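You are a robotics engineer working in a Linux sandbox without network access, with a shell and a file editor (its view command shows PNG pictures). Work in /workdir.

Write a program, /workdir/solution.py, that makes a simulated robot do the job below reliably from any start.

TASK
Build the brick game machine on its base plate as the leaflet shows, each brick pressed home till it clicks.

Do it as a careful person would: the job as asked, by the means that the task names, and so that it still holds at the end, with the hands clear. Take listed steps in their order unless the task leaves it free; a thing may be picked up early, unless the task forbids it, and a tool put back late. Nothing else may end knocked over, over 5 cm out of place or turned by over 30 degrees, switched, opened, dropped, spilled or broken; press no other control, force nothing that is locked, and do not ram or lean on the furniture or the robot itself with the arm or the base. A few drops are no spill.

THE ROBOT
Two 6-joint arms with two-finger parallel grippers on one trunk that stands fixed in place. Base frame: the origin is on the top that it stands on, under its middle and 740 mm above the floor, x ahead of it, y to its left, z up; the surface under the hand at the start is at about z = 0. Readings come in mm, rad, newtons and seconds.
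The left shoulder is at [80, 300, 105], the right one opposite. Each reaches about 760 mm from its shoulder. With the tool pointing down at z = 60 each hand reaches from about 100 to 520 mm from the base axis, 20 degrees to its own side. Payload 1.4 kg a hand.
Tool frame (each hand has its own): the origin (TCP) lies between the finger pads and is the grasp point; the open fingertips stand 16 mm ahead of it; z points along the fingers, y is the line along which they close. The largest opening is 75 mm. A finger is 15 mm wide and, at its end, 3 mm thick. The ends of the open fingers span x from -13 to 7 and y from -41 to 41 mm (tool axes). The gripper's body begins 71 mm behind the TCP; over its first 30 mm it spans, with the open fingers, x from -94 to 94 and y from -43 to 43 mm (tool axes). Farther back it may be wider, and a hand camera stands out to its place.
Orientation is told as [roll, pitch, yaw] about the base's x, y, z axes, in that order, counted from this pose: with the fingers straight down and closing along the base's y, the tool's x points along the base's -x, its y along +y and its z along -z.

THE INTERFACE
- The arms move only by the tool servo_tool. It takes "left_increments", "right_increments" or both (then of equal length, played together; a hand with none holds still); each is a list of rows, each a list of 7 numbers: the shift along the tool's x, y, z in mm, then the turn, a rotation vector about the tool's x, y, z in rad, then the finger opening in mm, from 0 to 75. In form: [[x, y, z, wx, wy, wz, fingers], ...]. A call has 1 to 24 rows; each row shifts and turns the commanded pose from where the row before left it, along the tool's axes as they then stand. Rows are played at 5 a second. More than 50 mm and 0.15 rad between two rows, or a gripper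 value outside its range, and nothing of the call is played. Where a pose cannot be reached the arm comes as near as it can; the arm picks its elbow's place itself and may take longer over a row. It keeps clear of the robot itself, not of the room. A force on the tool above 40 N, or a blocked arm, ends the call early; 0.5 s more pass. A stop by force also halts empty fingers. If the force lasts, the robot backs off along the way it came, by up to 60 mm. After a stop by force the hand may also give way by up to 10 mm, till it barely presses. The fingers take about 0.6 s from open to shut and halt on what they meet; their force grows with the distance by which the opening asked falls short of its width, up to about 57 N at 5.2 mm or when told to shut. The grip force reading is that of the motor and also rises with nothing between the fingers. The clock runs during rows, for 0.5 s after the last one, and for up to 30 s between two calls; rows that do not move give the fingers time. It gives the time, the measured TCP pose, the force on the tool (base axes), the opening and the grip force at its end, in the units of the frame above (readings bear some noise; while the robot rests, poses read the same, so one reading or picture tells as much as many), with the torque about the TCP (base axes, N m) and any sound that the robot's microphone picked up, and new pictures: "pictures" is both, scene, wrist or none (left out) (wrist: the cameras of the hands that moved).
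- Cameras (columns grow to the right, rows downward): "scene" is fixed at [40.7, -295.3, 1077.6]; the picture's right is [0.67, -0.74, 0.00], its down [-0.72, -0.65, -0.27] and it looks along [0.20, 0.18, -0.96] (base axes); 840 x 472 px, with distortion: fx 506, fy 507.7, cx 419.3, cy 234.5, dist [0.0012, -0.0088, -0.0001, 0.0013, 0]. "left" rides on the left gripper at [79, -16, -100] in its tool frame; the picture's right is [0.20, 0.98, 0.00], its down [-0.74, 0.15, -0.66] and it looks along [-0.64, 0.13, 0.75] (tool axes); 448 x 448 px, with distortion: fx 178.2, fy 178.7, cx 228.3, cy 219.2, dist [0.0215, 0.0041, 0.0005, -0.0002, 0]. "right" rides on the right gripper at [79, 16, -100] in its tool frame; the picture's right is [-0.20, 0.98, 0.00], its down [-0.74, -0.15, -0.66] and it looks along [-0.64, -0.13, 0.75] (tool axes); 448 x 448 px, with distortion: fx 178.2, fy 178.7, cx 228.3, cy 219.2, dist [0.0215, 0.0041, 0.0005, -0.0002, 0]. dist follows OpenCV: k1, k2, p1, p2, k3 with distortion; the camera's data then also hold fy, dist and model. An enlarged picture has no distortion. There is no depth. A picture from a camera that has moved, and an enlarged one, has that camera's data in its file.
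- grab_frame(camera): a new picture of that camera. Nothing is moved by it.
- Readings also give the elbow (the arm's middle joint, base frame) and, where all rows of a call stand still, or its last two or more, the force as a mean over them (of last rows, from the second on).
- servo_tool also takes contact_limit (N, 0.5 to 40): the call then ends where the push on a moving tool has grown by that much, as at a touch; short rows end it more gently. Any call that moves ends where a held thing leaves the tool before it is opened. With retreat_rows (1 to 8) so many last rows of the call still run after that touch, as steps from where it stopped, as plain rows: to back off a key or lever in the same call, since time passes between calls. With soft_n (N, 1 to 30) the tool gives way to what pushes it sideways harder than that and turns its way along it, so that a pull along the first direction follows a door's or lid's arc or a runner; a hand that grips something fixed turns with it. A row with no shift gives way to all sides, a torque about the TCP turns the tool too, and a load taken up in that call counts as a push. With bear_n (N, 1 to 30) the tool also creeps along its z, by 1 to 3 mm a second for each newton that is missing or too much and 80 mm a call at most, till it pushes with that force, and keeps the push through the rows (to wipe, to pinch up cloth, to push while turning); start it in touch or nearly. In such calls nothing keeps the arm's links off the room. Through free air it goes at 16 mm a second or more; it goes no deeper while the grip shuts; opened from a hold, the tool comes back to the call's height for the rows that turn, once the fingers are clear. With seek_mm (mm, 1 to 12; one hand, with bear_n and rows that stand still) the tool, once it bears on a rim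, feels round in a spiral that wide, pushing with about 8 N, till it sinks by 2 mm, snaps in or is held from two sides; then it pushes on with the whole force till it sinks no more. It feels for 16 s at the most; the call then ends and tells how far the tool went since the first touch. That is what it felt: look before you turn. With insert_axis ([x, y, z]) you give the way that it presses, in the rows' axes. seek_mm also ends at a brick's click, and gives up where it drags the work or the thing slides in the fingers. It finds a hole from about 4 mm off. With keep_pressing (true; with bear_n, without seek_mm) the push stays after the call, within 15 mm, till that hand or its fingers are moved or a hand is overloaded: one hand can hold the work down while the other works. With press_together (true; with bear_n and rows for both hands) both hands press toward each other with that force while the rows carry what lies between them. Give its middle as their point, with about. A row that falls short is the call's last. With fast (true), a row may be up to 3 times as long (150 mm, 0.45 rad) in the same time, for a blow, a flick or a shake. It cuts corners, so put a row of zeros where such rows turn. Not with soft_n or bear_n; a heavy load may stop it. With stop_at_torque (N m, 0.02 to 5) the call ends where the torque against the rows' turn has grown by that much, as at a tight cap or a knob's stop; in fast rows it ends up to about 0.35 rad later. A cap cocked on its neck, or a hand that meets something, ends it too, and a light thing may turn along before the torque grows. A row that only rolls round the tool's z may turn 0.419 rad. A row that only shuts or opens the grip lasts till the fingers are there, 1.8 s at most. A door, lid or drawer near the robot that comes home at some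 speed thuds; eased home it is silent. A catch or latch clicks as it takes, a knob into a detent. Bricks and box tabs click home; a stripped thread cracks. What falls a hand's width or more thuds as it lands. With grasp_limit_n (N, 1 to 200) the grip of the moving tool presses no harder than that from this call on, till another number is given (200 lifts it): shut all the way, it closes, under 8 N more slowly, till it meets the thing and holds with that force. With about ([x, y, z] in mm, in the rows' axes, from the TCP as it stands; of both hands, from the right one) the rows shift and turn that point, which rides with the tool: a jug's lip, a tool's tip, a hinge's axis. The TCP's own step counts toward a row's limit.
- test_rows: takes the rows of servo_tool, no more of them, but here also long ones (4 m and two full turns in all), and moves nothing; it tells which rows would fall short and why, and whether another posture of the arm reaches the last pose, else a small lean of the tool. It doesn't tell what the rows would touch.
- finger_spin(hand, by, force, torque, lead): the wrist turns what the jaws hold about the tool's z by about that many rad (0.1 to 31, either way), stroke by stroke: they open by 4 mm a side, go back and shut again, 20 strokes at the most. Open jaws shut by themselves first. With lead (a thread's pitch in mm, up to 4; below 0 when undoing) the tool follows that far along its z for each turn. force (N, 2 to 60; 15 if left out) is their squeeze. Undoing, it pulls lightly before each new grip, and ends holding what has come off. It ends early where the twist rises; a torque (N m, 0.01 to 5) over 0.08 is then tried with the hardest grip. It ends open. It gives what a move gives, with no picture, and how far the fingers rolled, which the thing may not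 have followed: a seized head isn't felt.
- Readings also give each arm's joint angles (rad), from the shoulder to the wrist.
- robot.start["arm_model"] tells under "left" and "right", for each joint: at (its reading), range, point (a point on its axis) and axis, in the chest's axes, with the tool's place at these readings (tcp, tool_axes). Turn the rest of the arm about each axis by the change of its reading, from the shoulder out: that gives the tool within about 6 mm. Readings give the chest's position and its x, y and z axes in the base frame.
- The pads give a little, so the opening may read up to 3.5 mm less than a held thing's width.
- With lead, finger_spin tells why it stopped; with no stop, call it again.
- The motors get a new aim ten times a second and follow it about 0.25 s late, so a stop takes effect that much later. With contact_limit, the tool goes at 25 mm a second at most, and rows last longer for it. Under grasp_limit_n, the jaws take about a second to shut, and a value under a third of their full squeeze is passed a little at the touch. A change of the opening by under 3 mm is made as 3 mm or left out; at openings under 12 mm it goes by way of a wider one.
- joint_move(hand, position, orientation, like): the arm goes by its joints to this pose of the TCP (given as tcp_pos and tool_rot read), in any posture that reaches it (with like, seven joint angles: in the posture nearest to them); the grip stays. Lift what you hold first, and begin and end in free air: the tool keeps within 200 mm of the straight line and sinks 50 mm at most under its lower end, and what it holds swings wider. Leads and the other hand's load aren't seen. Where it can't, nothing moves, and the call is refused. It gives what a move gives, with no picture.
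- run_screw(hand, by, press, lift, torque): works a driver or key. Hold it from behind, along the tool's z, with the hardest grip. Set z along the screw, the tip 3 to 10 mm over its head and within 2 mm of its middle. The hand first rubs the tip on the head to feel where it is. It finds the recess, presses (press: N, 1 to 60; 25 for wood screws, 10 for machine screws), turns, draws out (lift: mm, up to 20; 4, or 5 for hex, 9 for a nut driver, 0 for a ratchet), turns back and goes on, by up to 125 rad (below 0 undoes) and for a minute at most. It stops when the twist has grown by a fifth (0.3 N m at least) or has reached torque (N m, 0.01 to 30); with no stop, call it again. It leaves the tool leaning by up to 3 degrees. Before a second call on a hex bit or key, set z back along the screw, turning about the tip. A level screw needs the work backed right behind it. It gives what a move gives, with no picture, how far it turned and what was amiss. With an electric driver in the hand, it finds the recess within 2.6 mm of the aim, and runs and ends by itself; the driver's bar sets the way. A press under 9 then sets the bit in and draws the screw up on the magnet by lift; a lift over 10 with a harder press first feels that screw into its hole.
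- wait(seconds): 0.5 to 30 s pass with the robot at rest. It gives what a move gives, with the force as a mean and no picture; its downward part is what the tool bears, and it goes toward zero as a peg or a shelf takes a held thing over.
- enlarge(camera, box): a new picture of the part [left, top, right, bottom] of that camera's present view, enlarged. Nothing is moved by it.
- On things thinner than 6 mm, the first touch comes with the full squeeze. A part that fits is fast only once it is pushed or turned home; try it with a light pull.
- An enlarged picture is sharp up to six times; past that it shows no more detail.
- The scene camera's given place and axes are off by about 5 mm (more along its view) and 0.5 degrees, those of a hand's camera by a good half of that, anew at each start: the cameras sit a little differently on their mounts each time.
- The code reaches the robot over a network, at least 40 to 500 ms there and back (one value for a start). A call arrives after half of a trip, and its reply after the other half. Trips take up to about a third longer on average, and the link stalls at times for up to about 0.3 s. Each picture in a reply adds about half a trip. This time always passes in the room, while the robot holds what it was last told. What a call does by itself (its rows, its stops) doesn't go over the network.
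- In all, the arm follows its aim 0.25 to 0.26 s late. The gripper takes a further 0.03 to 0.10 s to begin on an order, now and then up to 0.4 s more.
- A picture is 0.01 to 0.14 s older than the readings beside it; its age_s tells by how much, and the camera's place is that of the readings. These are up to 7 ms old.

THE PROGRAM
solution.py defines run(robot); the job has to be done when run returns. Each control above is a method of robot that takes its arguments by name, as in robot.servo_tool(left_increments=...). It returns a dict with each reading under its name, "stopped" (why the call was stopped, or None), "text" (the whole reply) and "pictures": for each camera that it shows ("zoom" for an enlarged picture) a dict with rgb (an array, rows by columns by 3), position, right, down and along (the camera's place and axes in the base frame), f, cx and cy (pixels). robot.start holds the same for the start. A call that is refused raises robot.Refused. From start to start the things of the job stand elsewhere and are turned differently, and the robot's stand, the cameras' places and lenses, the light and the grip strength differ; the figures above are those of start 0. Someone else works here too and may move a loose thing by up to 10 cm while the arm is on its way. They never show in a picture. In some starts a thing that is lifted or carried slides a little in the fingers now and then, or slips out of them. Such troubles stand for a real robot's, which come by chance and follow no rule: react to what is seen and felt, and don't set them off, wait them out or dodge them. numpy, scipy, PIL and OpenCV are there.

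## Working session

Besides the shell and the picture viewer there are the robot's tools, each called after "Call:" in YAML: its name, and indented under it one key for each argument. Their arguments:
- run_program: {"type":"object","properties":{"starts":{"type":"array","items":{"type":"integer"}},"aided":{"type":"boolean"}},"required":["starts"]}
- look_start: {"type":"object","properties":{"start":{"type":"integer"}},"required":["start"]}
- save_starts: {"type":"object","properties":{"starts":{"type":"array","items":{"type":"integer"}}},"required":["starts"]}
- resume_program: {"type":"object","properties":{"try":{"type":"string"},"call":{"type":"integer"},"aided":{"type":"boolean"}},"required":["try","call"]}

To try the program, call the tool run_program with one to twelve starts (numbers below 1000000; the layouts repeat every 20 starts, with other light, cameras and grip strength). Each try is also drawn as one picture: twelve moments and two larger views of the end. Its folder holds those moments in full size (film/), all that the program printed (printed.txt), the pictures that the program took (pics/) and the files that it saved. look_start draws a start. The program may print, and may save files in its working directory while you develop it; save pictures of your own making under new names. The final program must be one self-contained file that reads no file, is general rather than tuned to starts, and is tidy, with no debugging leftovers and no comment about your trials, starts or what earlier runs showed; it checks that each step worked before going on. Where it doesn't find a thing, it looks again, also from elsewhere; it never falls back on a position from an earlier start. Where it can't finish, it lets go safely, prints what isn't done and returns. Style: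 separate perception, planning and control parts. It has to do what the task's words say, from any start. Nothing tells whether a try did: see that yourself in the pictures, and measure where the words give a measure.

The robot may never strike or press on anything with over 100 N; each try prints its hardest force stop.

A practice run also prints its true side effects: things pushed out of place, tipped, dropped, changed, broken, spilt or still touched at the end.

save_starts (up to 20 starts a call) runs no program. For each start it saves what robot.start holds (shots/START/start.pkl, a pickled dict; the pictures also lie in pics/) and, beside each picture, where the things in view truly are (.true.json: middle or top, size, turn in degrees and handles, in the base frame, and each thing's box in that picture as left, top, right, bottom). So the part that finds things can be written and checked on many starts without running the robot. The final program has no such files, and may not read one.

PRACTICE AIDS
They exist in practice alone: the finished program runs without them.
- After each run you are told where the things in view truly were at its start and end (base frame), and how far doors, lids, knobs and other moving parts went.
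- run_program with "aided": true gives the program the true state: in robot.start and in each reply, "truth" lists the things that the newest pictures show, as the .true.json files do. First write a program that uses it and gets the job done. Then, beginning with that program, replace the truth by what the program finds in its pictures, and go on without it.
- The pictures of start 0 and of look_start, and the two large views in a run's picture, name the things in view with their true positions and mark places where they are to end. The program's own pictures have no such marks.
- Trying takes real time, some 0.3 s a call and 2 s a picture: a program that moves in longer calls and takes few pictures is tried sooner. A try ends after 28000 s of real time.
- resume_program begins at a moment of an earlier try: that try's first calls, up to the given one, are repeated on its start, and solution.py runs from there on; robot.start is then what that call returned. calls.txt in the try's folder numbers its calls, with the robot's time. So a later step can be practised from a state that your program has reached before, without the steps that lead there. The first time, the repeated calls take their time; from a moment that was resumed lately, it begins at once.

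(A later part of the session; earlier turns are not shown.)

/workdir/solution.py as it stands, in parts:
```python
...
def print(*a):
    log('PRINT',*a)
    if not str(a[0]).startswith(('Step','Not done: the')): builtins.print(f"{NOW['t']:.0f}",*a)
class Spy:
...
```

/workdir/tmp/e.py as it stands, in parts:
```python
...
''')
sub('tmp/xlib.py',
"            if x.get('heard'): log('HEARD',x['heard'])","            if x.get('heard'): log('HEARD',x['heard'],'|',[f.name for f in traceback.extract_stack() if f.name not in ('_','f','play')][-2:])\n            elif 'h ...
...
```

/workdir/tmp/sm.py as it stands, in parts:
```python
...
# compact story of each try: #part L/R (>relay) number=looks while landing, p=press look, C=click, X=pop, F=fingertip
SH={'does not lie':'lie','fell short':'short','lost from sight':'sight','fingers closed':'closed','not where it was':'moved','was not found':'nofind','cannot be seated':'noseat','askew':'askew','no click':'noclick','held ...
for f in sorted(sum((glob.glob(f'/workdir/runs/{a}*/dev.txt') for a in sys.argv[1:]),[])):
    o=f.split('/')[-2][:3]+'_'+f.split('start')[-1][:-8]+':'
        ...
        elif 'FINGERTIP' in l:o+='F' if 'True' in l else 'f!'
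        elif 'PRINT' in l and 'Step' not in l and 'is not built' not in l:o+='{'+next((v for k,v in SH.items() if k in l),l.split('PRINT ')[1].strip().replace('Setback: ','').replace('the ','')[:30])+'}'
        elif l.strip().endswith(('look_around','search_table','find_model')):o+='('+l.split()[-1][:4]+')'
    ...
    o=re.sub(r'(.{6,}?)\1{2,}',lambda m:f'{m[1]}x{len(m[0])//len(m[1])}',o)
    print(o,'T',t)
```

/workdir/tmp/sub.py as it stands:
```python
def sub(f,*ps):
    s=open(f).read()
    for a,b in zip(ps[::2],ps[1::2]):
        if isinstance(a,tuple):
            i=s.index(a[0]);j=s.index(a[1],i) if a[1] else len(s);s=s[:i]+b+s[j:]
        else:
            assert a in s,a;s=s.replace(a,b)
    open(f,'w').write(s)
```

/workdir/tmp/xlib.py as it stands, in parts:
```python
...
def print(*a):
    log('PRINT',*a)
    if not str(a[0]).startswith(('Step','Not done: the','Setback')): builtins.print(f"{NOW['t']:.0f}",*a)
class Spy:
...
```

Call:
run_program:
  starts: [200,201,202,203,205,206,207,208,209,211,213,217]

```text
start 200: the program ran to its end; ended at 2203 s after 990 calls; force stops 0; side effects: none; picture: runs/027_start200/film.png
truly, at the start (base frame, mm): grey base plate middle [312.0, -235.0, 14.0], turned -80.0 degrees; purple two-by-four brick middle [379.0, 136.0, 21.0], turned 146.0 degrees; purple two-by-four brick middle [501.0, 166.0, 21.0], turned -173.0 degrees; black two-by-two brick middle [336.0, -119.0, 21.0], turned 75.0 degrees; purple two-by-four brick middle [506.0, 18.0, 21.0], turned 79.0 degrees; purple one-by-two brick middle [89.0, -455.0, 12.0], turned 110.0 degrees; purple one-by-two brick middle [200.0, -288.0, 8.0], turned -95.0 degrees; purple two-by-four brick middle [486.0, -87.0, 21.0],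 turned -148.0 degrees; purple two-by-four brick middle [216.0, 164.0, 17.0], turned -91.0 degrees; purple one-by-four brick middle [229.0, -538.0, 21.0], turned 55.0 degrees; teal two-by-four sloped brick middle [368.0, -458.0, 21.0], turned 128.0 degrees; black two-by-four building plate middle [387.0, -106.0, 14.0], turned -88.0 degrees; red round brick middle [211.0, 17.0, 8.0], turned 88.0 degrees; white one-by-two building plate middle [156.0, -57.0, 5.0], turned -43.0 degrees; teal two-by-four brick middle [371.0, -546.0, 21.0], turned -122.0 degrees; purple one-by-four brick middle [261.0, -129.0, 21.0], turned 0.0 degrees
truly, at the end (base frame, mm): grey base plate middle [315.0, -236.0, 14.0], turned -82.0 degrees; purple two-by-four brick middle [331.0, -234.0, 46.0], turned 98.0 degrees; purple two-by-four brick middle [501.0, 166.0, 21.0], turned -173.0 degrees; black two-by-two brick middle [300.0, -239.0, 46.0], turned 9.0 degrees; purple two-by-four brick middle [506.0, 18.0, 21.0], turned 79.0 degrees; purple one-by-two brick middle [296.0, -215.0, 46.0], turned 8.0 degrees; purple one-by-two brick middle [200.0, -288.0, 8.0], turned -95.0 degrees; purple two-by-four brick middle [300.0, -239.0, 27.0], turned -82.0 degrees; purple two-by-four brick middle [331.0, -234.0, 27.0], turned -82.0 degrees; purple one-by-four brick middle [229.0, -538.0, 21.0], turned 55.0 degrees; teal two-by-four sloped brick middle [368.0, -458.0, 21.0], turned 128.0 degrees; black two-by-four building plate middle [387.0, -106.0, 14.0], turned -88.0 degrees; red round brick middle [211.0, 17.0, 8.0], turned 88.0 degrees; white one-by-two building plate middle [156.0, -57.0, 5.0], turned -43.0 degrees; teal two-by-four brick middle [371.0, -546.0, 21.0], turned -122.0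 degrees; purple one-by-four brick middle [261.0, -129.0, 21.0], turned 0.0 degrees
331 Setback: the right arm fell short of its aim
612 Setback: the purple 1x2 brick does not lie as it was seen before
623 Setback: the purple 1x2 brick was lost from sight
647 Setback: the purple 1x2 brick does not lie as it was seen before
1620 Setback: the purple 1x2 brick does not lie as it was seen before
2203 LIMIT
built 6 t 2203 cpu 518

start 201: the program ran to its end; ended at 1850 s after 1564 calls; force stops 0; side effects: none; picture: runs/027_start201/film.png
truly, at the start (base frame, mm): grey base plate middle [390.0, -184.0, 14.0], turned 28.0 degrees; purple two-by-four brick middle [539.0, 45.0, 18.0], turned -5.0 degrees; purple two-by-four brick middle [334.0, 195.0, 12.0], turned 175.0 degrees; purple two-by-four brick middle [253.0, 147.0, 21.0], turned 60.0 degrees; purple one-by-two brick middle [273.0, -602.0, 21.0], turned -28.0 degrees; purple one-by-two brick middle [299.0, -346.0, 21.0], turned 157.0 degrees; purple two-by-four brick middle [492.0, -73.0, 21.0], turned -88.0 degrees; purple two-by-four brick middle [392.0, 82.0, 21.0], turned -73.0 degrees; purple one-by-four brick middle [102.0, -477.0, 12.0], turned -103.0 degrees; teal two-by-four sloped brick middle [369.0, -556.0, 21.0], turned -166.0 degrees; black two-by-four building plate middle [357.0, -430.0, 14.0], turned 54.0 degrees; red round brick middle [255.0, -269.0, 21.0], turned 122.0 degrees; white one-by-two building plate middle [162.0, 82.0, 5.0], turned -43.0 degrees; teal two-by-four brick middle [385.0, -291.0, 21.0], turned 172.0 degrees; yellow two-by-four brick middle [433.0, -489.0, 21.0], turned 63.0 degrees; purple two-by-four building plate middle [496.0,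 163.0, 14.0], turned 96.0 degrees
truly, at the end (base frame, mm): grey base plate middle [399.0, -194.0, 14.0], turned 23.0 degrees; purple two-by-four brick middle [393.0, -179.0, 66.0], turned 23.0 degrees; purple two-by-four brick middle [414.0, -187.0, 46.0], turned 113.0 degrees; black two-by-two brick middle [385.0, -200.0, 46.0], turned -67.0 degrees; purple two-by-four brick middle [406.0, -208.0, 66.0], turned 23.0 degrees; purple one-by-two brick middle [394.0, -222.0, 46.0], turned -157.0 degrees; purple one-by-two brick middle [375.0, -178.0, 46.0], turned -157.0 degrees; purple two-by-four brick middle [385.0, -200.0, 27.0], turned 113.0 degrees; purple two-by-four brick middle [414.0, -187.0, 27.0], turned -67.0 degrees; purple one-by-four brick middle [422.0, -184.0, 85.0], turned -67.0 degrees; teal two-by-four sloped brick middle [400.0, -194.0, 85.0], turned -157.0 degrees; black two-by-four building plate middle [370.0, -206.0, 78.0], turned -67.0 degrees; red round brick middle [352.0, -189.0, 94.0], turned 159.0 degrees; white one-by-two building plate middle [369.0, -224.0, 85.0], turned -67.0 degrees; teal two-by-four brick middle [414.0, -187.0, 104.0], turned -67.0 degrees; purple one-by-four brick middle [422.0, -184.0, 123.0], turned 113.0 degrees
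309 Setback: the purple 2x4 brick does not lie as it was seen before
708 Setback: the purple 2x4 brick does not lie as it was seen before
1850 Not done: no click was heard from the purple 1x4 brick of step 6
1850 Not done: no click was heard from the red round brick of step 8
built 18 t 1850 cpu 286

start 202: the program ran to its end; ended at 1424 s after 1324 calls; force stops 1, the hardest at 40 N; side effects: none; picture: runs/027_start202/film.png
truly, at the start (base frame, mm): grey base plate middle [340.0, -116.0, 14.0], turned -88.0 degrees; purple two-by-four brick middle [438.0, 128.0, 21.0], turned 87.0 degrees; purple two-by-four brick middle [443.0, 301.0, 18.0], turned 143.0 degrees; black two-by-two brick middle [330.0, -11.0, 21.0], turned 81.0 degrees; purple two-by-four brick middle [264.0, 306.0, 12.0], turned -3.0 degrees; purple one-by-two brick middle [303.0, -430.0, 21.0], turned -151.0 degrees; purple one-by-two brick middle [173.0, -194.0, 12.0], turned 88.0 degrees; purple two-by-four brick middle [457.0, -51.0, 21.0], turned -81.0 degrees; purple two-by-four brick middle [334.0, 63.0, 21.0], turned -70.0 degrees; teal two-by-four sloped brick middle [457.0, -388.0, 21.0], turned 108.0 degrees; black two-by-four building plate middle [396.0, -223.0, 14.0], turned -54.0 degrees; red round brick middle [100.0, 133.0, 12.0], turned -161.0 degrees; white one-by-two building plate middle [270.0, -219.0, 14.0], turned 167.0 degrees; teal two-by-four brick middle [340.0, -363.0, 21.0], turned 89.0 degrees; purple one-by-four brick middle [262.0, 21.0, 21.0], turned -29.0 degrees; yellow two-by-four brick middle [317.0, -500.0, 21.0], turned 134.0 degrees
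truly, at the end (base frame, mm): grey base plate middle [343.0, -109.0, 14.0], turned -85.0 degrees; purple two-by-four brick middle [359.0, -108.0, 46.0], turned 95.0 degrees; purple two-by-four brick middle [342.0, -93.0, 66.0], turned 5.0 degrees; black two-by-two brick middle [327.0, -110.0, 46.0], turned 95.0 degrees; purple two-by-four brick middle [344.0, -125.0, 66.0], turned 5.0 degrees; purple one-by-two brick middle [329.0, -134.0, 46.0], turned 5.0 degrees; purple one-by-two brick middle [325.0, -87.0, 46.0], turned -175.0 degrees; purple two-by-four brick middle [359.0, -108.0, 27.0], turned -85.0 degrees; purple two-by-four brick middle [327.0, -110.0, 27.0], turned -85.0 degrees; purple one-by-four brick middle [177.0, -380.0, 12.0], turned -40.0 degrees; teal two-by-four sloped brick middle [145.0, 6.0, 12.0], turned 30.0 degrees; black two-by-four building plate middle [396.0, -223.0, 14.0], turned -54.0 degrees; red round brick middle [100.0, 133.0, 12.0], turned -161.0 degrees; white one-by-two building plate middle [270.0, -219.0, 14.0], turned 167.0 degrees; teal two-by-four brick middle [340.0, -363.0, 21.0], turned 89.0 degrees; purple one-by-four brick middle [262.0, 21.0, 21.0], turned -29.0 degrees
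435 Setback: the right arm was stopped: stopped in row 1 (right hand): the held thing left the tool; the commanded pose is now the measured one
527 Setback: the fingers closed to 0 mm on the purple 2x4 brick
573 Setback: the purple 2x4 brick cannot be seated as it is held
678 Setback: the left arm was stopped: stopped in row 1 (left hand): the force on the tool passed its limit at 40 N (the readings are from after the stop); the commanded pose is now the measured one
684 Setback: the purple 2x4 brick does not lie as it was seen before
786 Setback: the fingers closed to 0 mm on the teal sloped brick
827 Setback: the fingers closed to 0 mm on the teal sloped brick
868 Setback: the fingers closed to 56 mm on the teal sloped brick
909 Setback: the fingers closed to 0 mm on the teal sloped brick
949 Setback: the fingers closed to 0 mm on the teal sloped brick
990 Setback: the fingers closed to 0 mm on the teal sloped brick
1030 Setback: the fingers closed to 56 mm on the teal sloped brick
1072 Setback: the fingers closed to 0 mm on the teal sloped brick
1114 Setback: the fingers closed to 0 mm on the teal sloped brick
1150 Setback: the teal sloped brick was lost from sight
1192 Setback: the fingers closed to 0 mm on the teal sloped brick
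1235 Setback: the fingers closed to 0 mm on the teal sloped brick
1278 Setback: the fingers closed to 0 mm on the teal sloped brick
1321 Setback: the fingers closed to 0 mm on the teal sloped brick
1421 Giving up: too many tries have failed
built 9 t 1424 cpu 182

start 203: the program ran to its end; ended at 2201 s after 1586 calls; force stops 0; side effects: none; picture: runs/027_start203/film.png
truly, at the start (base frame, mm): grey base plate middle [350.0, -5.0, 14.0], turned -88.0 degrees; purple two-by-four brick middle [339.0, 236.0, 21.0], turned 172.0 degrees; purple two-by-four brick middle [227.0, 385.0, 17.0], turned 90.0 degrees; black two-by-two brick middle [289.0, 382.0, 21.0], turned 41.0 degrees; purple two-by-four brick middle [408.0, 120.0, 21.0], turned -87.0 degrees; purple one-by-two brick middle [263.0, -259.0, 21.0], turned -163.0 degrees; purple one-by-two brick middle [191.0, 2.0, 12.0], turned -19.0 degrees; purple two-by-four brick middle [462.0, 34.0, 21.0], turned -89.0 degrees; purple two-by-four brick middle [536.0, 321.0, 21.0], turned -127.0 degrees; purple one-by-four brick middle [252.0, -371.0, 21.0], turned -110.0 degrees; teal two-by-four sloped brick middle [478.0, -283.0, 21.0], turned 144.0 degrees; black two-by-four building plate middle [399.0, -180.0, 14.0], turned 173.0 degrees; red round brick middle [268.0, 81.0, 21.0], turned 113.0 degrees; white one-by-two building plate middle [228.0, 269.0, 11.0], turned 159.0 degrees; teal two-by-four brick middle [396.0, -124.0, 21.0], turned 173.0 degrees; purple one-by-four brick middle [188.0, 148.0, 12.0], turned -109.0 degrees
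truly, at the end (base frame, mm): grey base plate middle [193.0, 0.0, 10.0], turned -91.0 degrees; purple two-by-four brick middle [176.0, 0.0, 21.0], turned 89.0 degrees; purple two-by-four brick middle [189.0, 16.0, 61.0], turned -1.0 degrees; black two-by-two brick middle [174.0, 0.0, 40.0], turned -1.0 degrees; purple two-by-four brick middle [208.0, 0.0, 24.0], turned -91.0 degrees; purple one-by-two brick middle [175.0, 24.0, 40.0], turned -1.0 degrees; purple two-by-four brick middle [206.0, 0.0, 44.0], turned -91.0 degrees; purple two-by-four brick middle [188.0, -16.0, 61.0], turned -1.0 degrees; purple one-by-four brick middle [246.0, 10.0, 27.0], turned -94.0 degrees; teal two-by-four sloped brick middle [187.0, 0.0, 80.0], turned 179.0 degrees; black two-by-four building plate middle [155.0, 0.0, 71.0], turned -91.0 degrees; red round brick middle [146.0, 25.0, 83.0], turned -178.0 degrees; white one-by-two building plate middle [146.0, -15.0, 76.0], turned 89.0 degrees; teal two-by-four brick middle [257.0, 10.0, 45.0], turned -94.0 degrees; purple one-by-four brick middle [451.0, -56.0, 21.0], turned -92.0 degrees; yellow two-by-four brick middle [269.0, 9.0, 23.0], turned 86.0 degrees
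952 Setback: the fingers closed to 24 mm on the white 1x2 plate
980 Setback: the fingers closed to 0 mm on the white 1x2 plate
999 Setback: the white 1x2 plate does not lie as it was seen before
1128 Setback: the model is not where it was
1244 Setback: the yellow 2x4 brick was lost from sight
1293 Setback: the right arm fell short of its aim
1302 Setback: the right arm fell short of its aim
1311 Setback: the right arm fell short of its aim
1321 Setback: the right arm fell short of its aim
1330 Setback: the right arm fell short of its aim
1339 Setback: the right arm fell short of its aim
1348 Setback: the right arm fell short of its aim
1357 Setback: the right arm fell short of its aim
1365 Setback: the right arm fell short of its aim
1563 Setback: the model is not where it was
1612 Setback: the model was not found
1660 Setback: the model was not found
1710 Setback: the model was not found
1714 Setback: the model is not where it was
1762 Setback: the model was not found
1811 Setback: the model was not found
1860 Setback: the model was not found
1864 Setback: the model is not where it was
1911 Setback: the model was not found
1961 Setback: the model was not found
2010 Setback: the model was not found
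2014 Setback: the model is not where it was
2062 Setback: the model was not found
2111 Setback: the model was not found
2160 Setback: the model was not found
2201 LIMIT
built 17 t 2201 cpu 335

start 205: the program ran to its end; ended at 2202 s after 1441 calls; force stops 0; side effects: none; picture: runs/027_start205/film.png
truly, at the start (base frame, mm): grey base plate middle [318.0, 129.0, 14.0], turned -75.0 degrees; purple two-by-four brick middle [338.0, 477.0, 21.0], turned -67.0 degrees; purple two-by-four brick middle [346.0, 247.0, 21.0], turned -149.0 degrees; black two-by-two brick middle [490.0, 382.0, 16.0], turned 90.0 degrees; purple two-by-four brick middle [335.0, 378.0, 21.0], turned 37.0 degrees; purple one-by-two brick middle [90.0, -126.0, 12.0], turned -175.0 degrees; purple one-by-two brick middle [98.0, -48.0, 12.0], turned -1.0 degrees; purple two-by-four brick middle [454.0, 214.0, 21.0], turned -125.0 degrees; purple two-by-four brick middle [239.0, 484.0, 21.0], turned 179.0 degrees; purple one-by-four brick middle [241.0, -182.0, 21.0], turned -68.0 degrees; teal two-by-four sloped brick middle [343.0, -267.0, 21.0], turned -124.0 degrees; black two-by-four building plate middle [336.0, -65.0, 14.0], turned -88.0 degrees; red round brick middle [140.0, 156.0, 12.0], turned -12.0 degrees; teal two-by-four brick middle [312.0, -177.0, 21.0], turned -119.0 degrees; purple one-by-four brick middle [187.0, 130.0, 21.0], turned -105.0 degrees; yellow two-by-four brick middle [401.0, -161.0, 21.0], turned 159.0 degrees
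truly, at the end (base frame, mm): grey base plate middle [286.0, 116.0, 14.0], turned -79.0 degrees; purple two-by-four brick middle [289.0, 100.0, 66.0], turned -169.0 degrees; purple two-by-four brick middle [301.0, 119.0, 27.0], turned -79.0 degrees; black two-by-two brick middle [270.0, 113.0, 46.0], turned 101.0 degrees; purple two-by-four brick middle [270.0, 113.0, 27.0], turned -79.0 degrees; purple one-by-two brick middle [274.0, 89.0, 46.0], turned -169.0 degrees; purple one-by-two brick middle [265.0, 136.0, 46.0], turned 11.0 degrees; purple two-by-four brick middle [301.0, 119.0, 46.0], turned -79.0 degrees; purple two-by-four brick middle [283.0, 131.0, 66.0], turned 11.0 degrees; purple one-by-four brick middle [241.0, -182.0, 21.0], turned -68.0 degrees; teal two-by-four sloped brick middle [286.0, 116.0, 85.0], turned -170.0 degrees; black two-by-four building plate middle [254.0, 110.0, 78.0], turned -79.0 degrees; red round brick middle [140.0, 156.0, 12.0], turned -12.0 degrees; teal two-by-four brick middle [312.0, -177.0, 21.0], turned -119.0 degrees; purple one-by-four brick middle [309.0, 120.0, 85.0], turned 101.0 degrees; yellow two-by-four brick middle [401.0, -161.0, 21.0], turned 159.0 degrees
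340 Setback: the black 2x2 brick does not lie as it was seen before
361 Setback: the black 2x2 brick does not lie as it was seen before
381 Setback: the black 2x2 brick does not lie as it was seen before
402 Setback: the black 2x2 brick does not lie as it was seen before
423 Setback: the black 2x2 brick does not lie as it was seen before
443 Setback: the black 2x2 brick does not lie as it was seen before
463 Setback: the black 2x2 brick does not lie as it was seen before
483 Setback: the black 2x2 brick does not lie as it was seen before
504 Setback: the black 2x2 brick does not lie as it was seen before
524 Setback: the black 2x2 brick does not lie as it was seen before
1047 Setback: the purple 1x4 brick sits askew in the fingers
1118 Setback: the purple 1x4 brick sits askew in the fingers
2202 LIMIT
built 12 t 2202 cpu 540

start 206: the program ran to its end; ended at 2205 s after 1592 calls; force stops 0; side effects: none; picture: runs/027_start206/film.png
truly, at the start (base frame, mm): grey base plate middle [271.0, -157.0, 14.0], turned -178.0 degrees; purple two-by-four brick middle [481.0, 171.0, 19.0], turned -112.0 degrees; purple two-by-four brick middle [341.0, 217.0, 21.0], turned -137.0 degrees; black two-by-two brick middle [292.0, -36.0, 21.0], turned -127.0 degrees; purple two-by-four brick middle [392.0, 293.0, 17.0], turned 1.0 degrees; purple one-by-two brick middle [249.0, -450.0, 21.0], turned -39.0 degrees; purple one-by-two brick middle [137.0, -86.0, 12.0], turned -26.0 degrees; purple two-by-four brick middle [403.0, -129.0, 21.0], turned 18.0 degrees; purple two-by-four brick middle [272.0, 98.0, 21.0], turned 92.0 degrees; purple one-by-four brick middle [177.0, -417.0, 21.0], turned 120.0 degrees; teal two-by-four sloped brick middle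 [286.0, -373.0, 21.0], turned 27.0 degrees; black two-by-four building plate middle [345.0, -301.0, 14.0], turned -169.0 degrees; red round brick middle [161.0, -235.0, 8.0], turned -92.0 degrees; white one-by-two building plate middle [196.0, 225.0, 14.0], turned 168.0 degrees; teal two-by-four brick middle [271.0, -271.0, 21.0], turned 93.0 degrees; purple one-by-four brick middle [81.0, 146.0, 12.0], turned -159.0 degrees
truly, at the end (base frame, mm): grey base plate middle [281.0, -156.0, 14.0], turned -177.0 degrees; purple two-by-four brick middle [282.0, -172.0, 66.0], turned -177.0 degrees; purple two-by-four brick middle [280.0, -140.0, 66.0], turned -177.0 degrees; black two-by-two brick middle [265.0, -157.0, 46.0], turned -177.0 degrees; purple two-by-four brick middle [297.0, -156.0, 46.0], turned -87.0 degrees; purple one-by-two brick middle [266.0, -181.0, 46.0], turned 3.0 degrees; purple two-by-four brick middle [265.0, -157.0, 27.0], turned 93.0 degrees; purple two-by-four brick middle [297.0, -156.0, 27.0], turned 93.0 degrees; purple one-by-four brick middle [305.0, -155.0, 85.0], turned 93.0 degrees; teal two-by-four sloped brick middle [281.0, -156.0, 85.0], turned -177.0 degrees; black two-by-four building plate middle [241.0, -158.0, 35.0], turned 96.0 degrees; red round brick middle [187.0, -171.0, 17.0], turned -45.0 degrees; white one-by-two building plate middle [237.0, -174.0, 28.0], turned -84.0 degrees; teal two-by-four brick middle [233.0, 45.0, 21.0], turned -58.0 degrees; purple one-by-four brick middle [81.0, 146.0, 12.0], turned -159.0 degrees; yellow two-by-four brick middle [370.0, -373.0, 21.0], turned 47.0 degrees
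289 Setback: the purple 2x4 brick does not lie as it was seen before
303 Setback: the purple 2x4 brick does not lie as it was seen before
318 Setback: the purple 2x4 brick does not lie as it was seen before
910 Setback: the fingers closed to 0 mm on the white 1x2 plate
935 Setback: the fingers closed to 0 mm on the white 1x2 plate
1197 Setback: the model is not where it was
1312 Setback: the model is not where it was
1364 Setback: the model is not where it was
1424 Setback: the model is not where it was
1499 Setback: the model is not where it was
1562 Setback: the model is not where it was
1612 Setback: the model is not where it was
1667 Setback: the model is not where it was
1715 Setback: the model is not where it was
1794 Setback: the model is not where it was
1842 Setback: the model is not where it was
1898 Setback: the model is not where it was
1947 Setback: the model is not where it was
2004 Setback: the model is not where it was
2061 Setback: the model is not where it was
2118 Setback: the model is not where it was
2173 Setback: the model is not where it was
2205 LIMIT
built 14 t 2205 cpu 340

start 207: the program ran to its end; ended at 1486 s after 1164 calls; force stops 0; side effects: none; picture: runs/027_start207/film.png
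truly, at the start (base frame, mm): grey base plate middle [383.0, 57.0, 14.0], turned -72.0 degrees; purple two-by-four brick middle [446.0, 385.0, 21.0], turned 73.0 degrees; purple two-by-four brick middle [336.0, 501.0, 16.0], turned 178.0 degrees; black two-by-two brick middle [375.0, 184.0, 21.0], turned 111.0 degrees; purple two-by-four brick middle [482.0, 464.0, 21.0], turned 151.0 degrees; purple one-by-two brick middle [258.0, -248.0, 21.0], turned 93.0 degrees; purple one-by-two brick middle [132.0, 6.0, 12.0], turned -158.0 degrees; purple two-by-four brick middle [474.0, 280.0, 21.0], turned 66.0 degrees; purple two-by-four brick middle [351.0, 297.0, 21.0], turned -132.0 degrees; purple one-by-four brick middle [111.0, -152.0, 12.0], turned -98.0 degrees; teal two-by-four sloped brick middle [445.0, -173.0, 21.0], turned -172.0 degrees; black two-by-four building plate middle [378.0, -66.0, 14.0], turned -89.0 degrees; red round brick middle [227.0, 112.0, 21.0], turned 77.0 degrees; white one-by-two building plate middle [245.0, 34.0, 14.0], turned -85.0 degrees; teal two-by-four brick middle [314.0, -65.0, 21.0], turned 92.0 degrees; purple one-by-four brick middle [233.0, 160.0, 21.0], turned 166.0 degrees
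truly, at the end (base frame, mm): grey base plate middle [387.0, 65.0, 14.0], turned -73.0 degrees; purple two-by-four brick middle [402.0, 70.0, 27.0], turned 107.0 degrees; purple two-by-four brick middle [391.0, 50.0, 66.0], turned 17.0 degrees; black two-by-two brick middle [371.0, 60.0, 46.0], turned 107.0 degrees; purple two-by-four brick middle [382.0, 80.0, 66.0], turned -163.0 degrees; purple two-by-four brick middle [402.0, 70.0, 46.0], turned -73.0 degrees; purple two-by-four brick middle [371.0, 60.0, 27.0], turned 107.0 degrees; teal two-by-four sloped brick middle [387.0, 65.0, 85.0], turned -163.0 degrees; black two-by-four building plate middle [356.0, 56.0, 78.0], turned 107.0 degrees; red round brick middle [230.0, 153.0, 17.0], turned 56.0 degrees; white one-by-two building plate middle [353.0, 38.0, 85.0], turned -73.0 degrees; yellow two-by-four brick middle [387.0, 65.0, 123.0], turned 107.0 degrees; purple two-by-four building plate middle [402.0, 70.0, 136.0], turned -73.0 degrees; beige project board middle [370.0, 85.0, 5.0], turned -91.0 degrees; brick model leaflet middle [642.0, 82.0, 133.0], turned -91.0 degrees
1288 Setback: the left arm fell short of its aim
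1290 Setback: the left arm fell short of its aim
1292 Setback: the left arm fell short of its aim
1294 Setback: the left arm fell short of its aim
1296 Setback: the left arm fell short of its aim
1298 Setback: the left arm fell short of its aim
1300 Setback: the left arm fell short of its aim
1302 Setback: the left arm fell short of its aim
1303 Setback: the left arm fell short of its aim
1313 Setback: the left arm fell short of its aim
1486 Not done: no click was heard from the red round brick of step 8
built 18 t 1486 cpu 216

start 208: the program ran to its end; ended at 1569 s after 1125 calls; force stops 0; side effects: none; picture: runs/027_start208/film.png
truly, at the start (base frame, mm): grey base plate middle [319.0, -134.0, 14.0], turned -124.0 degrees; purple two-by-four brick middle [472.0, 128.0, 21.0], turned 3.0 degrees; purple two-by-four brick middle [321.0, 280.0, 21.0], turned 137.0 degrees; black two-by-two brick middle [324.0, 108.0, 21.0], turned 136.0 degrees; purple two-by-four brick middle [388.0, 52.0, 21.0], turned -176.0 degrees; purple one-by-two brick middle [177.0, -350.0, 12.0], turned -33.0 degrees; purple one-by-two brick middle [250.0, -280.0, 21.0], turned -78.0 degrees; purple two-by-four brick middle [443.0, -38.0, 21.0], turned -151.0 degrees; purple two-by-four brick middle [213.0, 286.0, 16.0], turned 83.0 degrees; purple one-by-four brick middle [203.0, -482.0, 17.0], turned 129.0 degrees; teal two-by-four sloped brick middle [314.0, -345.0, 21.0], turned 173.0 degrees; black two-by-four building plate middle [380.0, -431.0, 14.0], turned 173.0 degrees; red round brick middle [211.0, -101.0, 12.0], turned -55.0 degrees; white one-by-two building plate middle [187.0, -256.0, 5.0], turned -3.0 degrees; teal two-by-four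 brick middle [321.0, -266.0, 21.0], turned 93.0 degrees; purple one-by-four brick middle [216.0, 213.0, 19.0], turned 41.0 degrees
truly, at the end (base frame, mm): grey base plate middle [319.0, -124.0, 14.0], turned -120.0 degrees; purple two-by-four brick middle [326.0, -110.0, 66.0], turned -30.0 degrees; purple two-by-four brick middle [333.0, -132.0, 46.0], turned 61.0 degrees; black two-by-two brick middle [305.0, -116.0, 46.0], turned 60.0 degrees; purple two-by-four brick middle [333.0, -132.0, 27.0], turned 61.0 degrees; purple one-by-two brick middle [293.0, -137.0, 46.0], turned -30.0 degrees; purple two-by-four brick middle [305.0, -116.0, 27.0], turned -120.0 degrees; purple two-by-four brick middle [311.0, -138.0, 66.0], turned 150.0 degrees; purple one-by-four brick middle [339.0, -136.0, 85.0], turned 61.0 degrees; teal two-by-four sloped brick middle [319.0, -124.0, 85.0], turned 151.0 degrees; black two-by-four building plate middle [291.0, -108.0, 78.0], turned -119.0 degrees; red round brick middle [296.0, -83.0, 91.0], turned 70.0 degrees; white one-by-two building plate middle [276.0, -118.0, 85.0], turned -119.0 degrees; teal two-by-four brick middle [332.0, -132.0, 104.0], turned 61.0 degrees; purple one-by-four brick middle [339.0, -136.0, 123.0], turned -120.0 degrees; yellow two-by-four brick middle [318.0, -124.0, 123.0], turned 61.0 degrees
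852 Setback: the black 2x4 plate does not lie as it was seen before
1245 Setback: the yellow 2x4 brick was lost from sight
1261 Setback: the yellow 2x4 brick was lost from sight
1277 Setback: the yellow 2x4 brick was lost from sight
1317 Setback: the yellow 2x4 brick cannot be seated as it is held
1569 Not done: no click was heard from the white 1x2 plate of step 8
built 18 t 1569 cpu 226

start 209: the program ran to its end; ended at 2034 s after 1536 calls; force stops 0; side effects: none; picture: runs/027_start209/film.png
truly, at the start (base frame, mm): grey base plate middle [362.0, -28.0, 14.0], turned 39.0 degrees; purple two-by-four brick middle [371.0, 323.0, 21.0], turned 16.0 degrees; purple two-by-four brick middle [473.0, 171.0, 21.0], turned 75.0 degrees; black two-by-two brick middle [367.0, 101.0, 21.0], turned -92.0 degrees; purple two-by-four brick middle [523.0, 305.0, 21.0], turned 62.0 degrees; purple one-by-two brick middle [243.0, -346.0, 21.0], turned -141.0 degrees; purple one-by-two brick middle [191.0, -85.0, 12.0], turned -126.0 degrees; purple two-by-four brick middle [513.0, -108.0, 21.0], turned -97.0 degrees; purple two-by-four brick middle [326.0, 210.0, 21.0], turned 168.0 degrees; purple one-by-four brick middle [207.0, -430.0, 17.0], turned 130.0 degrees; teal two-by-four sloped brick middle [410.0, -349.0, 21.0], turned -46.0 degrees; black two-by-four building plate middle [406.0, -166.0, 14.0], turned 74.0 degrees; red round brick middle [135.0, 144.0, 12.0], turned -172.0 degrees; white one-by-two building plate middle [138.0, -135.0, 5.0], turned -75.0 degrees; teal two-by-four brick middle [318.0, -173.0, 21.0], turned 155.0 degrees; purple one-by-four brick middle [179.0, 106.0, 12.0], turned -170.0 degrees
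truly, at the end (base frame, mm): grey base plate middle [350.0, -26.0, 14.0], turned 47.0 degrees; purple two-by-four brick middle [339.0, -15.0, 27.0], turned 47.0 degrees; purple two-by-four brick middle [362.0, -37.0, 46.0], turned 47.0 degrees; black two-by-two brick middle [339.0, -15.0, 46.0], turned -133.0 degrees; purple two-by-four brick middle [339.0, -38.0, 66.0], turned 137.0 degrees; purple one-by-two brick middle [322.0, -33.0, 46.0], turned 136.0 degrees; purple two-by-four brick middle [361.0, -15.0, 66.0], turned -43.0 degrees; purple two-by-four brick middle [362.0, -37.0, 27.0], turned -133.0 degrees; purple one-by-four brick middle [368.0, -43.0, 123.0], turned -133.0 degrees; teal two-by-four sloped brick middle [350.0, -26.0, 85.0], turned 137.0 degrees; black two-by-four building plate middle [327.0, -4.0, 78.0], turned -133.0 degrees; red round brick middle [337.0, 20.0, 90.0], turned -128.0 degrees; white one-by-two building plate middle [310.0, -10.0, 84.0], turned 47.0 degrees; teal two-by-four brick middle [362.0, -37.0, 104.0], turned -133.0 degrees; purple one-by-four brick middle [368.0, -43.0, 85.0], turned -133.0 degrees; yellow two-by-four brick middle [350.0, -26.0, 123.0], turned 47.0 degrees
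748 Setback: the teal sloped brick does not lie as it was seen before
1218 Setback: the yellow 2x4 brick cannot be seated as it is held
1264 Setback: the yellow 2x4 brick cannot be seated as it is held
1298 Setback: the yellow 2x4 brick cannot be seated as it is held
1330 Setback: the yellow 2x4 brick cannot be seated as it is held
1363 Setback: the yellow 2x4 brick cannot be seated as it is held
1394 Setback: the yellow 2x4 brick cannot be seated as it is held
1426 Setback: the yellow 2x4 brick cannot be seated as it is held
1457 Setback: the yellow 2x4 brick cannot be seated as it is held
1489 Setback: the yellow 2x4 brick cannot be seated as it is held
1520 Setback: the yellow 2x4 brick cannot be seated as it is held
1614 Setback: the yellow 2x4 brick cannot be seated as it is held
built 18 t 2034 cpu 263

start 211: the program ran to its end; ended at 946 s after 481 calls; force stops 0; side effects: none; picture: runs/027_start211/film.png
truly, at the start (base frame, mm): grey base plate middle [330.0, -62.0, 14.0], turned 86.0 degrees; purple two-by-four brick middle [445.0, 290.0, 20.0], turned -124.0 degrees; purple two-by-four brick middle [371.0, 275.0, 21.0], turned 90.0 degrees; black two-by-two brick middle [399.0, 34.0, 21.0], turned -59.0 degrees; purple two-by-four brick middle [520.0, 167.0, 21.0], turned 84.0 degrees; purple one-by-two brick middle [288.0, -460.0, 21.0], turned 150.0 degrees; purple one-by-two brick middle [199.0, -23.0, 8.0], turned -92.0 degrees; purple two-by-four brick middle [481.0, 71.0, 21.0], turned -3.0 degrees; purple two-by-four brick middle [427.0, 190.0, 21.0], turned -37.0 degrees; purple one-by-four brick middle [96.0, -459.0, 12.0], turned 2.0 degrees; teal two-by-four sloped brick middle [313.0, -387.0, 21.0],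 turned -174.0 degrees; black two-by-four building plate middle [335.0, -201.0, 14.0], turned 65.0 degrees; red round brick middle [187.0, -228.0, 12.0], turned -60.0 degrees; white one-by-two building plate middle [218.0, 132.0, 12.0], turned 170.0 degrees; teal two-by-four brick middle [488.0, -348.0, 21.0], turned 131.0 degrees; purple one-by-four brick middle [230.0, 214.0, 21.0], turned 118.0 degrees
truly, at the end (base frame, mm): grey base plate middle [333.0, -63.0, 14.0], turned 85.0 degrees; purple two-by-four brick middle [317.0, -62.0, 27.0], turned 85.0 degrees; purple two-by-four brick middle [349.0, -64.0, 27.0], turned 85.0 degrees; black two-by-two brick middle [317.0, -62.0, 46.0], turned -95.0 degrees; purple two-by-four brick middle [520.0, 167.0, 21.0], turned 84.0 degrees; purple one-by-two brick middle [320.0, -38.0, 46.0], turned -5.0 degrees; purple one-by-two brick middle [154.0, 20.0, 8.0], turned 62.0 degrees; purple two-by-four brick middle [481.0, 71.0, 21.0], turned -3.0 degrees; purple two-by-four brick middle [349.0, -64.0, 46.0], turned -95.0 degrees; purple one-by-four brick middle [96.0, -459.0, 12.0], turned 2.0 degrees; teal two-by-four sloped brick middle [313.0, -387.0, 21.0], turned -174.0 degrees; black two-by-four building plate middle [335.0, -201.0, 14.0], turned 65.0 degrees; red round brick middle [187.0, -228.0, 12.0], turned -60.0 degrees; white one-by-two building plate middle [218.0, 132.0, 12.0], turned 170.0 degrees; teal two-by-four brick middle [488.0, -348.0, 21.0], turned 131.0 degrees; purple one-by-four brick middle [230.0, 214.0, 21.0], turned 118.0 degrees
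534 Setback: the purple 1x2 brick does not lie as it was seen before
555 Setback: the purple 1x2 brick does not lie as it was seen before
639 Setback: the purple 1x2 brick does not lie as it was seen before
678 Setback: the purple 1x2 brick does not lie as it was seen before
700 Setback: the purple 1x2 brick does not lie as it was seen before
721 Setback: the purple 1x2 brick does not lie as it was seen before
757 Setback: the purple 1x2 brick does not lie as it was seen before
778 Setback: the purple 1x2 brick does not lie as it was seen before
800 Setback: the purple 1x2 brick does not lie as it was seen before
819 Setback: the purple 1x2 brick does not lie as it was seen before
842 Setback: the purple 1x2 brick does not lie as it was seen before
878 Setback: the purple 1x2 brick does not lie as it was seen before
899 Setback: the purple 1x2 brick does not lie as it was seen before
921 Setback: the purple 1x2 brick does not lie as it was seen before
940 Setback: the purple 1x2 brick does not lie as it was seen before
940 Giving up: too many tries have failed
built 6 t 946 cpu 307

start 213: the program ran to its end; ended at 678 s after 383 calls; force stops 0; side effects: none; picture: runs/027_start213/film.png
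truly, at the start (base frame, mm): grey base plate middle [399.0, 40.0, 14.0], turned -32.0 degrees; purple two-by-four brick middle [330.0, 429.0, 21.0], turned -58.0 degrees; purple two-by-four brick middle [394.0, 280.0, 21.0], turned 76.0 degrees; black two-by-two brick middle [325.0, 324.0, 21.0], turned -135.0 degrees; purple two-by-four brick middle [247.0, 432.0, 21.0], turned -155.0 degrees; purple one-by-two brick middle [215.0, -273.0, 17.0], turned -33.0 degrees; purple one-by-two brick middle [205.0, -91.0, 8.0], turned 59.0 degrees; purple two-by-four brick middle [485.0, 227.0, 21.0], turned -4.0 degrees; purple two-by-four brick middle [489.0, 410.0, 21.0], turned -135.0 degrees; purple one-by-four brick middle [235.0, -338.0, 21.0], turned 79.0 degrees; teal two-by-four sloped brick middle [320.0, -214.0, 21.0], turned 0.0 degrees; black two-by-four building plate middle [432.0, -225.0, 14.0], turned 180.0 degrees; red round brick middle [309.0, 197.0, 21.0], turned 166.0 degrees; white one-by-two building plate middle [200.0, 160.0, 5.0], turned 30.0 degrees; teal two-by-four brick middle [321.0, -116.0, 21.0], turned 93.0 degrees; purple one-by-four brick middle [279.0, 153.0, 21.0], turned -22.0 degrees
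truly, at the end (base frame, mm): grey base plate middle [398.0, 39.0, 14.0], turned -33.0 degrees; purple two-by-four brick middle [411.0, 30.0, 46.0], turned 57.0 degrees; purple two-by-four brick middle [384.0, 48.0, 27.0], turned -123.0 degrees; black two-by-two brick middle [384.0, 48.0, 46.0], turned 147.0 degrees; purple two-by-four brick middle [247.0, 432.0, 21.0], turned -155.0 degrees; purple one-by-two brick middle [398.0, 68.0, 46.0], turned -34.0 degrees; purple one-by-two brick middle [205.0, -91.0, 8.0], turned 59.0 degrees; purple two-by-four brick middle [411.0, 30.0, 27.0], turned 57.0 degrees; purple two-by-four brick middle [489.0, 410.0, 21.0], turned -135.0 degrees; purple one-by-four brick middle [235.0, -338.0, 21.0], turned 79.0 degrees; teal two-by-four sloped brick middle [320.0, -214.0, 21.0], turned 0.0 degrees; black two-by-four building plate middle [432.0, -225.0, 14.0], turned 180.0 degrees; red round brick middle [309.0, 197.0, 21.0], turned 166.0 degrees; white one-by-two building plate middle [200.0, 160.0, 5.0], turned 30.0 degrees; teal two-by-four brick middle [321.0, -116.0, 21.0], turned 93.0 degrees; purple one-by-four brick middle [279.0, 153.0, 21.0], turned -22.0 degrees
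536 Setback: the purple 1x2 brick does not lie as it was seen before
544 Setback: the purple 1x2 brick does not lie as it was seen before
553 Setback: the purple 1x2 brick does not lie as it was seen before
562 Setback: the purple 1x2 brick does not lie as it was seen before
571 Setback: the purple 1x2 brick does not lie as it was seen before
580 Setback: the purple 1x2 brick does not lie as it was seen before
589 Setback: the purple 1x2 brick does not lie as it was seen before
597 Setback: the purple 1x2 brick does not lie as it was seen before
609 Setback: the purple 1x2 brick does not lie as it was seen before
621 Setback: the purple 1x2 brick does not lie as it was seen before
629 Setback: the purple 1x2 brick does not lie as it was seen before
638 Setback: the purple 1x2 brick does not lie as it was seen before
648 Setback: the purple 1x2 brick does not lie as it was seen before
656 Setback: the purple 1x2 brick does not lie as it was seen before
665 Setback: the purple 1x2 brick does not lie as it was seen before
675 Setback: the purple 1x2 brick does not lie as it was seen before
675 Giving up: too many tries have failed
built 6 t 678 cpu 227

start 217: the program ran to its end; ended at 2200 s after 1405 calls; force stops 0; side effects: none; picture: runs/027_start217/film.png
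truly, at the start (base frame, mm): grey base plate middle [371.0, -239.0, 14.0], turned 160.0 degrees; purple two-by-four brick middle [338.0, 85.0, 21.0], turned -150.0 degrees; purple two-by-four brick middle [451.0, 192.0, 19.0], turned -65.0 degrees; black two-by-two brick middle [314.0, -114.0, 21.0], turned -57.0 degrees; purple two-by-four brick middle [516.0, 83.0, 21.0], turned 101.0 degrees; purple one-by-two brick middle [309.0, -589.0, 21.0], turned 92.0 degrees; purple one-by-two brick middle [277.0, -394.0, 21.0], turned -106.0 degrees; purple two-by-four brick middle [498.0, -55.0, 21.0], turned 77.0 degrees; purple two-by-four brick middle [260.0, 212.0, 17.0], turned -45.0 degrees; purple one-by-four brick middle [119.0, -494.0, 12.0], turned 75.0 degrees; teal two-by-four sloped brick middle [459.0, -472.0, 21.0], turned 173.0 degrees; black two-by-four building plate middle [336.0, -373.0, 14.0], turned 73.0 degrees; red round brick middle [209.0, 122.0, 8.0], turned 90.0 degrees; teal two-by-four brick middle [404.0, -59.0, 21.0], turned -3.0 degrees; purple one-by-four brick middle [209.0, 34.0, 18.0], turned 138.0 degrees; yellow two-by-four brick middle [388.0, -541.0, 21.0], turned -140.0 degrees
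truly, at the end (base frame, mm): grey base plate middle [341.0, -236.0, 14.0], turned 154.0 degrees; purple two-by-four brick middle [327.0, -229.0, 27.0], turned -116.0 degrees; purple two-by-four brick middle [334.0, -251.0, 66.0], turned 154.0 degrees; black two-by-two brick middle [327.0, -229.0, 46.0], turned 154.0 degrees; purple two-by-four brick middle [355.0, -243.0, 46.0], turned 64.0 degrees; purple one-by-two brick middle [316.0, -251.0, 46.0], turned 154.0 degrees; purple one-by-two brick middle [337.0, -208.0, 46.0], turned -26.0 degrees; purple two-by-four brick middle [355.0, -243.0, 27.0], turned 64.0 degrees; purple two-by-four brick middle [348.0, -222.0, 66.0], turned 154.0 degrees; purple one-by-four brick middle [284.0, -49.0, 17.0], turned 78.0 degrees; teal two-by-four sloped brick middle [341.0, -236.0, 85.0], turned 154.0 degrees; black two-by-four building plate middle [267.0, -206.0, 18.0], turned 54.0 degrees; red round brick middle [295.0, -114.0, 17.0], turned 92.0 degrees; white one-by-two building plate middle [266.0, -225.0, 15.0], turned -126.0 degrees; teal two-by-four brick middle [151.0, -5.0, 12.0], turned -60.0 degrees; purple one-by-four brick middle [362.0, -247.0, 85.0], turned 64.0 degrees
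385 Setback: the black 2x2 brick does not lie as it was seen before
795 Setback: the purple 1x4 brick sits askew in the fingers
965 Setback: the white 1x2 plate does not lie as it was seen before
972 Setback: the right arm fell short of its aim
1056 Setback: the red round brick does not lie as it was seen before
1085 Setback: the red round brick does not lie as it was seen before
1120 Setback: the fingers closed to 0 mm on the red round brick
1149 Setback: the red round brick does not lie as it was seen before
1178 Setback: the red round brick does not lie as it was seen before
1202 Setback: the red round brick does not lie as it was seen before
1230 Setback: the red round brick does not lie as it was seen before
1254 Setback: the red round brick does not lie as it was seen before
1282 Setback: the red round brick does not lie as it was seen before
1306 Setback: the red round brick does not lie as it was seen before
1334 Setback: the red round brick does not lie as it was seen before
1368 Setback: the fingers closed to 12 mm on the red round brick
1461 Setback: the model is not where it was
1603 Setback: the model is not where it was
1673 Setback: the model was not found
1724 Setback: the model was not found
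1774 Setback: the model was not found
1795 Setback: the model is not where it was
1864 Setback: the model was not found
1915 Setback: the model was not found
1980 Setback: the model is not where it was
2063 Setback: the model is not where it was
2129 Setback: the model was not found
2179 Setback: the model was not found
2200 LIMIT
built 14 t 2200 cpu 523
```

```bash
cd /workdir && python3 - <<'EOF'
import sys;sys.path.insert(0,'tmp')
from sub import sub
sub('tmp/xlib.py',"    if not str(a[0]).startswith(('Step','Not done: the')):","    if not str(a[0]).startswith(('Step','Not done: the','Setback')):")
sub('tmp/sm.py',"o+='{'+t+' '+l.split('PRINT ')[1].strip().replace('Setback: ','').replace('the ','')[-40:]+'}'","o+='{'+next((v for k,v in SH.items() if k in l),l.split('PRINT ')[1].strip().replace('Setback: ','').replace('the ','')[:30])+'}'",
"for f in sorted(","SH={'does not lie':'lie','fell short':'short','lost from sight':'sight','fingers closed':'closed','not where it was':'moved','was not found':'nofind','cannot be seated':'noseat','askew':'askew','no click':'noclick','held thing left':'DROP','force on the tool':'FORCE'}\nfor f in sorted(",
"    print(o,'T',t)","    o=re.sub(r'(.{6,}?)\\1{2,}',lambda m:f'{m[1]}x{len(m[0])//len(m[1])}',o)\n    print(o,'T',t)")
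EOF
python3 tmp/sm.py 027 | cut -c1-520
```

```text
027_200: 1R5pppCp 2R{short} .. 4R4pp5ppp5ppCp 5R>{lie} 5R{sight} 5R(look){lie} 5R12Cp(sear)x7 6R{lie}(sear)x5{LIMIT} T 2203
027_201: . 2R6pppCp 3R(look){lie} . 4R6pp3Cp 5R10pp6pCp 6R8pp3ppppppCF 7L> 7R6pppppCF 8L>(look){lie} 8R6pppCp 9R4pppppCF 10R3ppppXXpCFf!f!f!f! 11R> 11R> 11L> 11L> 11L> .. 13R5pXpf!f!f!CFf! 14R7pp5ppCp 15R> 15R10ppCp 16L> 16R6pp4pppf!CF 17L> 17R9pppppCF{noclick}{noclick} T 1850
027_202: ..... 6R{DROP}(look) . 7L{closed} 7L{noseat} 7R4pppCp 8L{FORCE} 8L{lie} 8L5pppppC 9R{closed}x9 9R{sight} 9R{closedx3} 9R>{closed} 9R> 9L>{Giving up: too many tries have} T 1424
027_203: 1L5pppCp .. 4L11pppCp .. 7L6pppCp 8L> .. 10L2ppp3pppf!f!f!f!f! 11R7ppppCp 12L>{closed} 12L>{closed} 12L>(look){lie} . 13LX5ppppppCF{moved}(find)f!CF . 15R{sight} . 16R{short}x9 16R> 16LX30pppppXpf!{moved}(find){nofind}(find){nofind}(find){nofind}x4 17L>{LIMIT} T 2201
027_205: ... 4L>(look){lie}x10 4L>(look) 4L12ppCp 5L13Cp . 7L5pppCp 8L> . 9R13Cp 10L23{askew} 10L15{askew} 10L29ppp18pppCp 11R> 11R4ppCp(sear)x9{LIMIT} T 2202
027_206: 1R4pppCp . 3L(look){lie}x3 3L16Cp .. 6R3pppCp 7L6ppC2ppp 8L> . 9R> 9R6pppCp 10R6pppCp 11R6pp3pppCp 12L>{closed} 12L>{closed} 12L> . 13R> 13L> 13R4pppXXp{moved}(find)f!f!f!f! 14R{moved}(find)x16{LIMIT} T 2205
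027_207: . 2L6pppCp 3L3pppCp .. 6R4pp5ppppCp . 8L> .. 10L3ppppCp 11R> . 12L6pCXpf!f!CF 13L4ppppppppthudf!f!f!f!f! . 15R> . 16L{short}x9 16L>{short} 16R> 16L7ppppCp 17L4pp2pppCp{noclick} T 1486
027_208: 1R3pppCp .. 4R4pppCp 5R5pCpXCF .. 8L6ppppppCF . 10R6pppCp 11R(look){lie} . 12R4pXXpCFf!CFf!f! . 14R6pppppCF 15R{sight}x3 15R{noseat} . 16L> 16R6pppCp 17L9Cp{noclick} T 1569
027_209: .... 5R3pppCp .. 8L> . 9R> 9L(look){lie} 9L13Cp 10L9pp8pppppCF .. 13L4pp13pppppCF . 15R{noseat}x10 15L> 15R{noseat} 15L> 15R> 15L5pp3pCp 16R> 16L7pppppCF 17L> . T 2031
027_211: ... 4R4pp4ppp6ppp3pppCp . 6R>{lie} 6L>{lie} 6R> 6R>(look){lie} 6R>(look){lie} 6R>{lie} 6L>{lie} 6R>(look){lie} 6R>{lie} 6L>{lie} 6R>{lie} 6L>{lie} 6R>(look){lie} 6R>{lie} 6L>{lie} 6R>{lie}{Giving up: too many tries have} T 946
027_213: .... 5R> . 6R>{lie}x8 6L>{lie} 6Rx7>{lie}{Giving up: too many tries have} T 678
027_217: . 2R6pppCp 3L> . 4R(look){lie} ... 7L> . 8L> .. 10R9{askew} . 11R> 11R7pp3ppCp 12R(look){lie} 12R{short} . 13R>{lie} 13L>{lie} 13R>{closed} 13R>{lie} 13L>{liex4} 13R>{closed} 13R> 13R7pppXXp{moved}(find)f!f!f!f! 14R{moved}(find){nofinx3d} 14R{moved}(find){nofind}(find){nofind}(find) 14R{moved}(find) 14R{moved}(find){nofind}(find){nofind}(find){LIMIT} T 2200
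```

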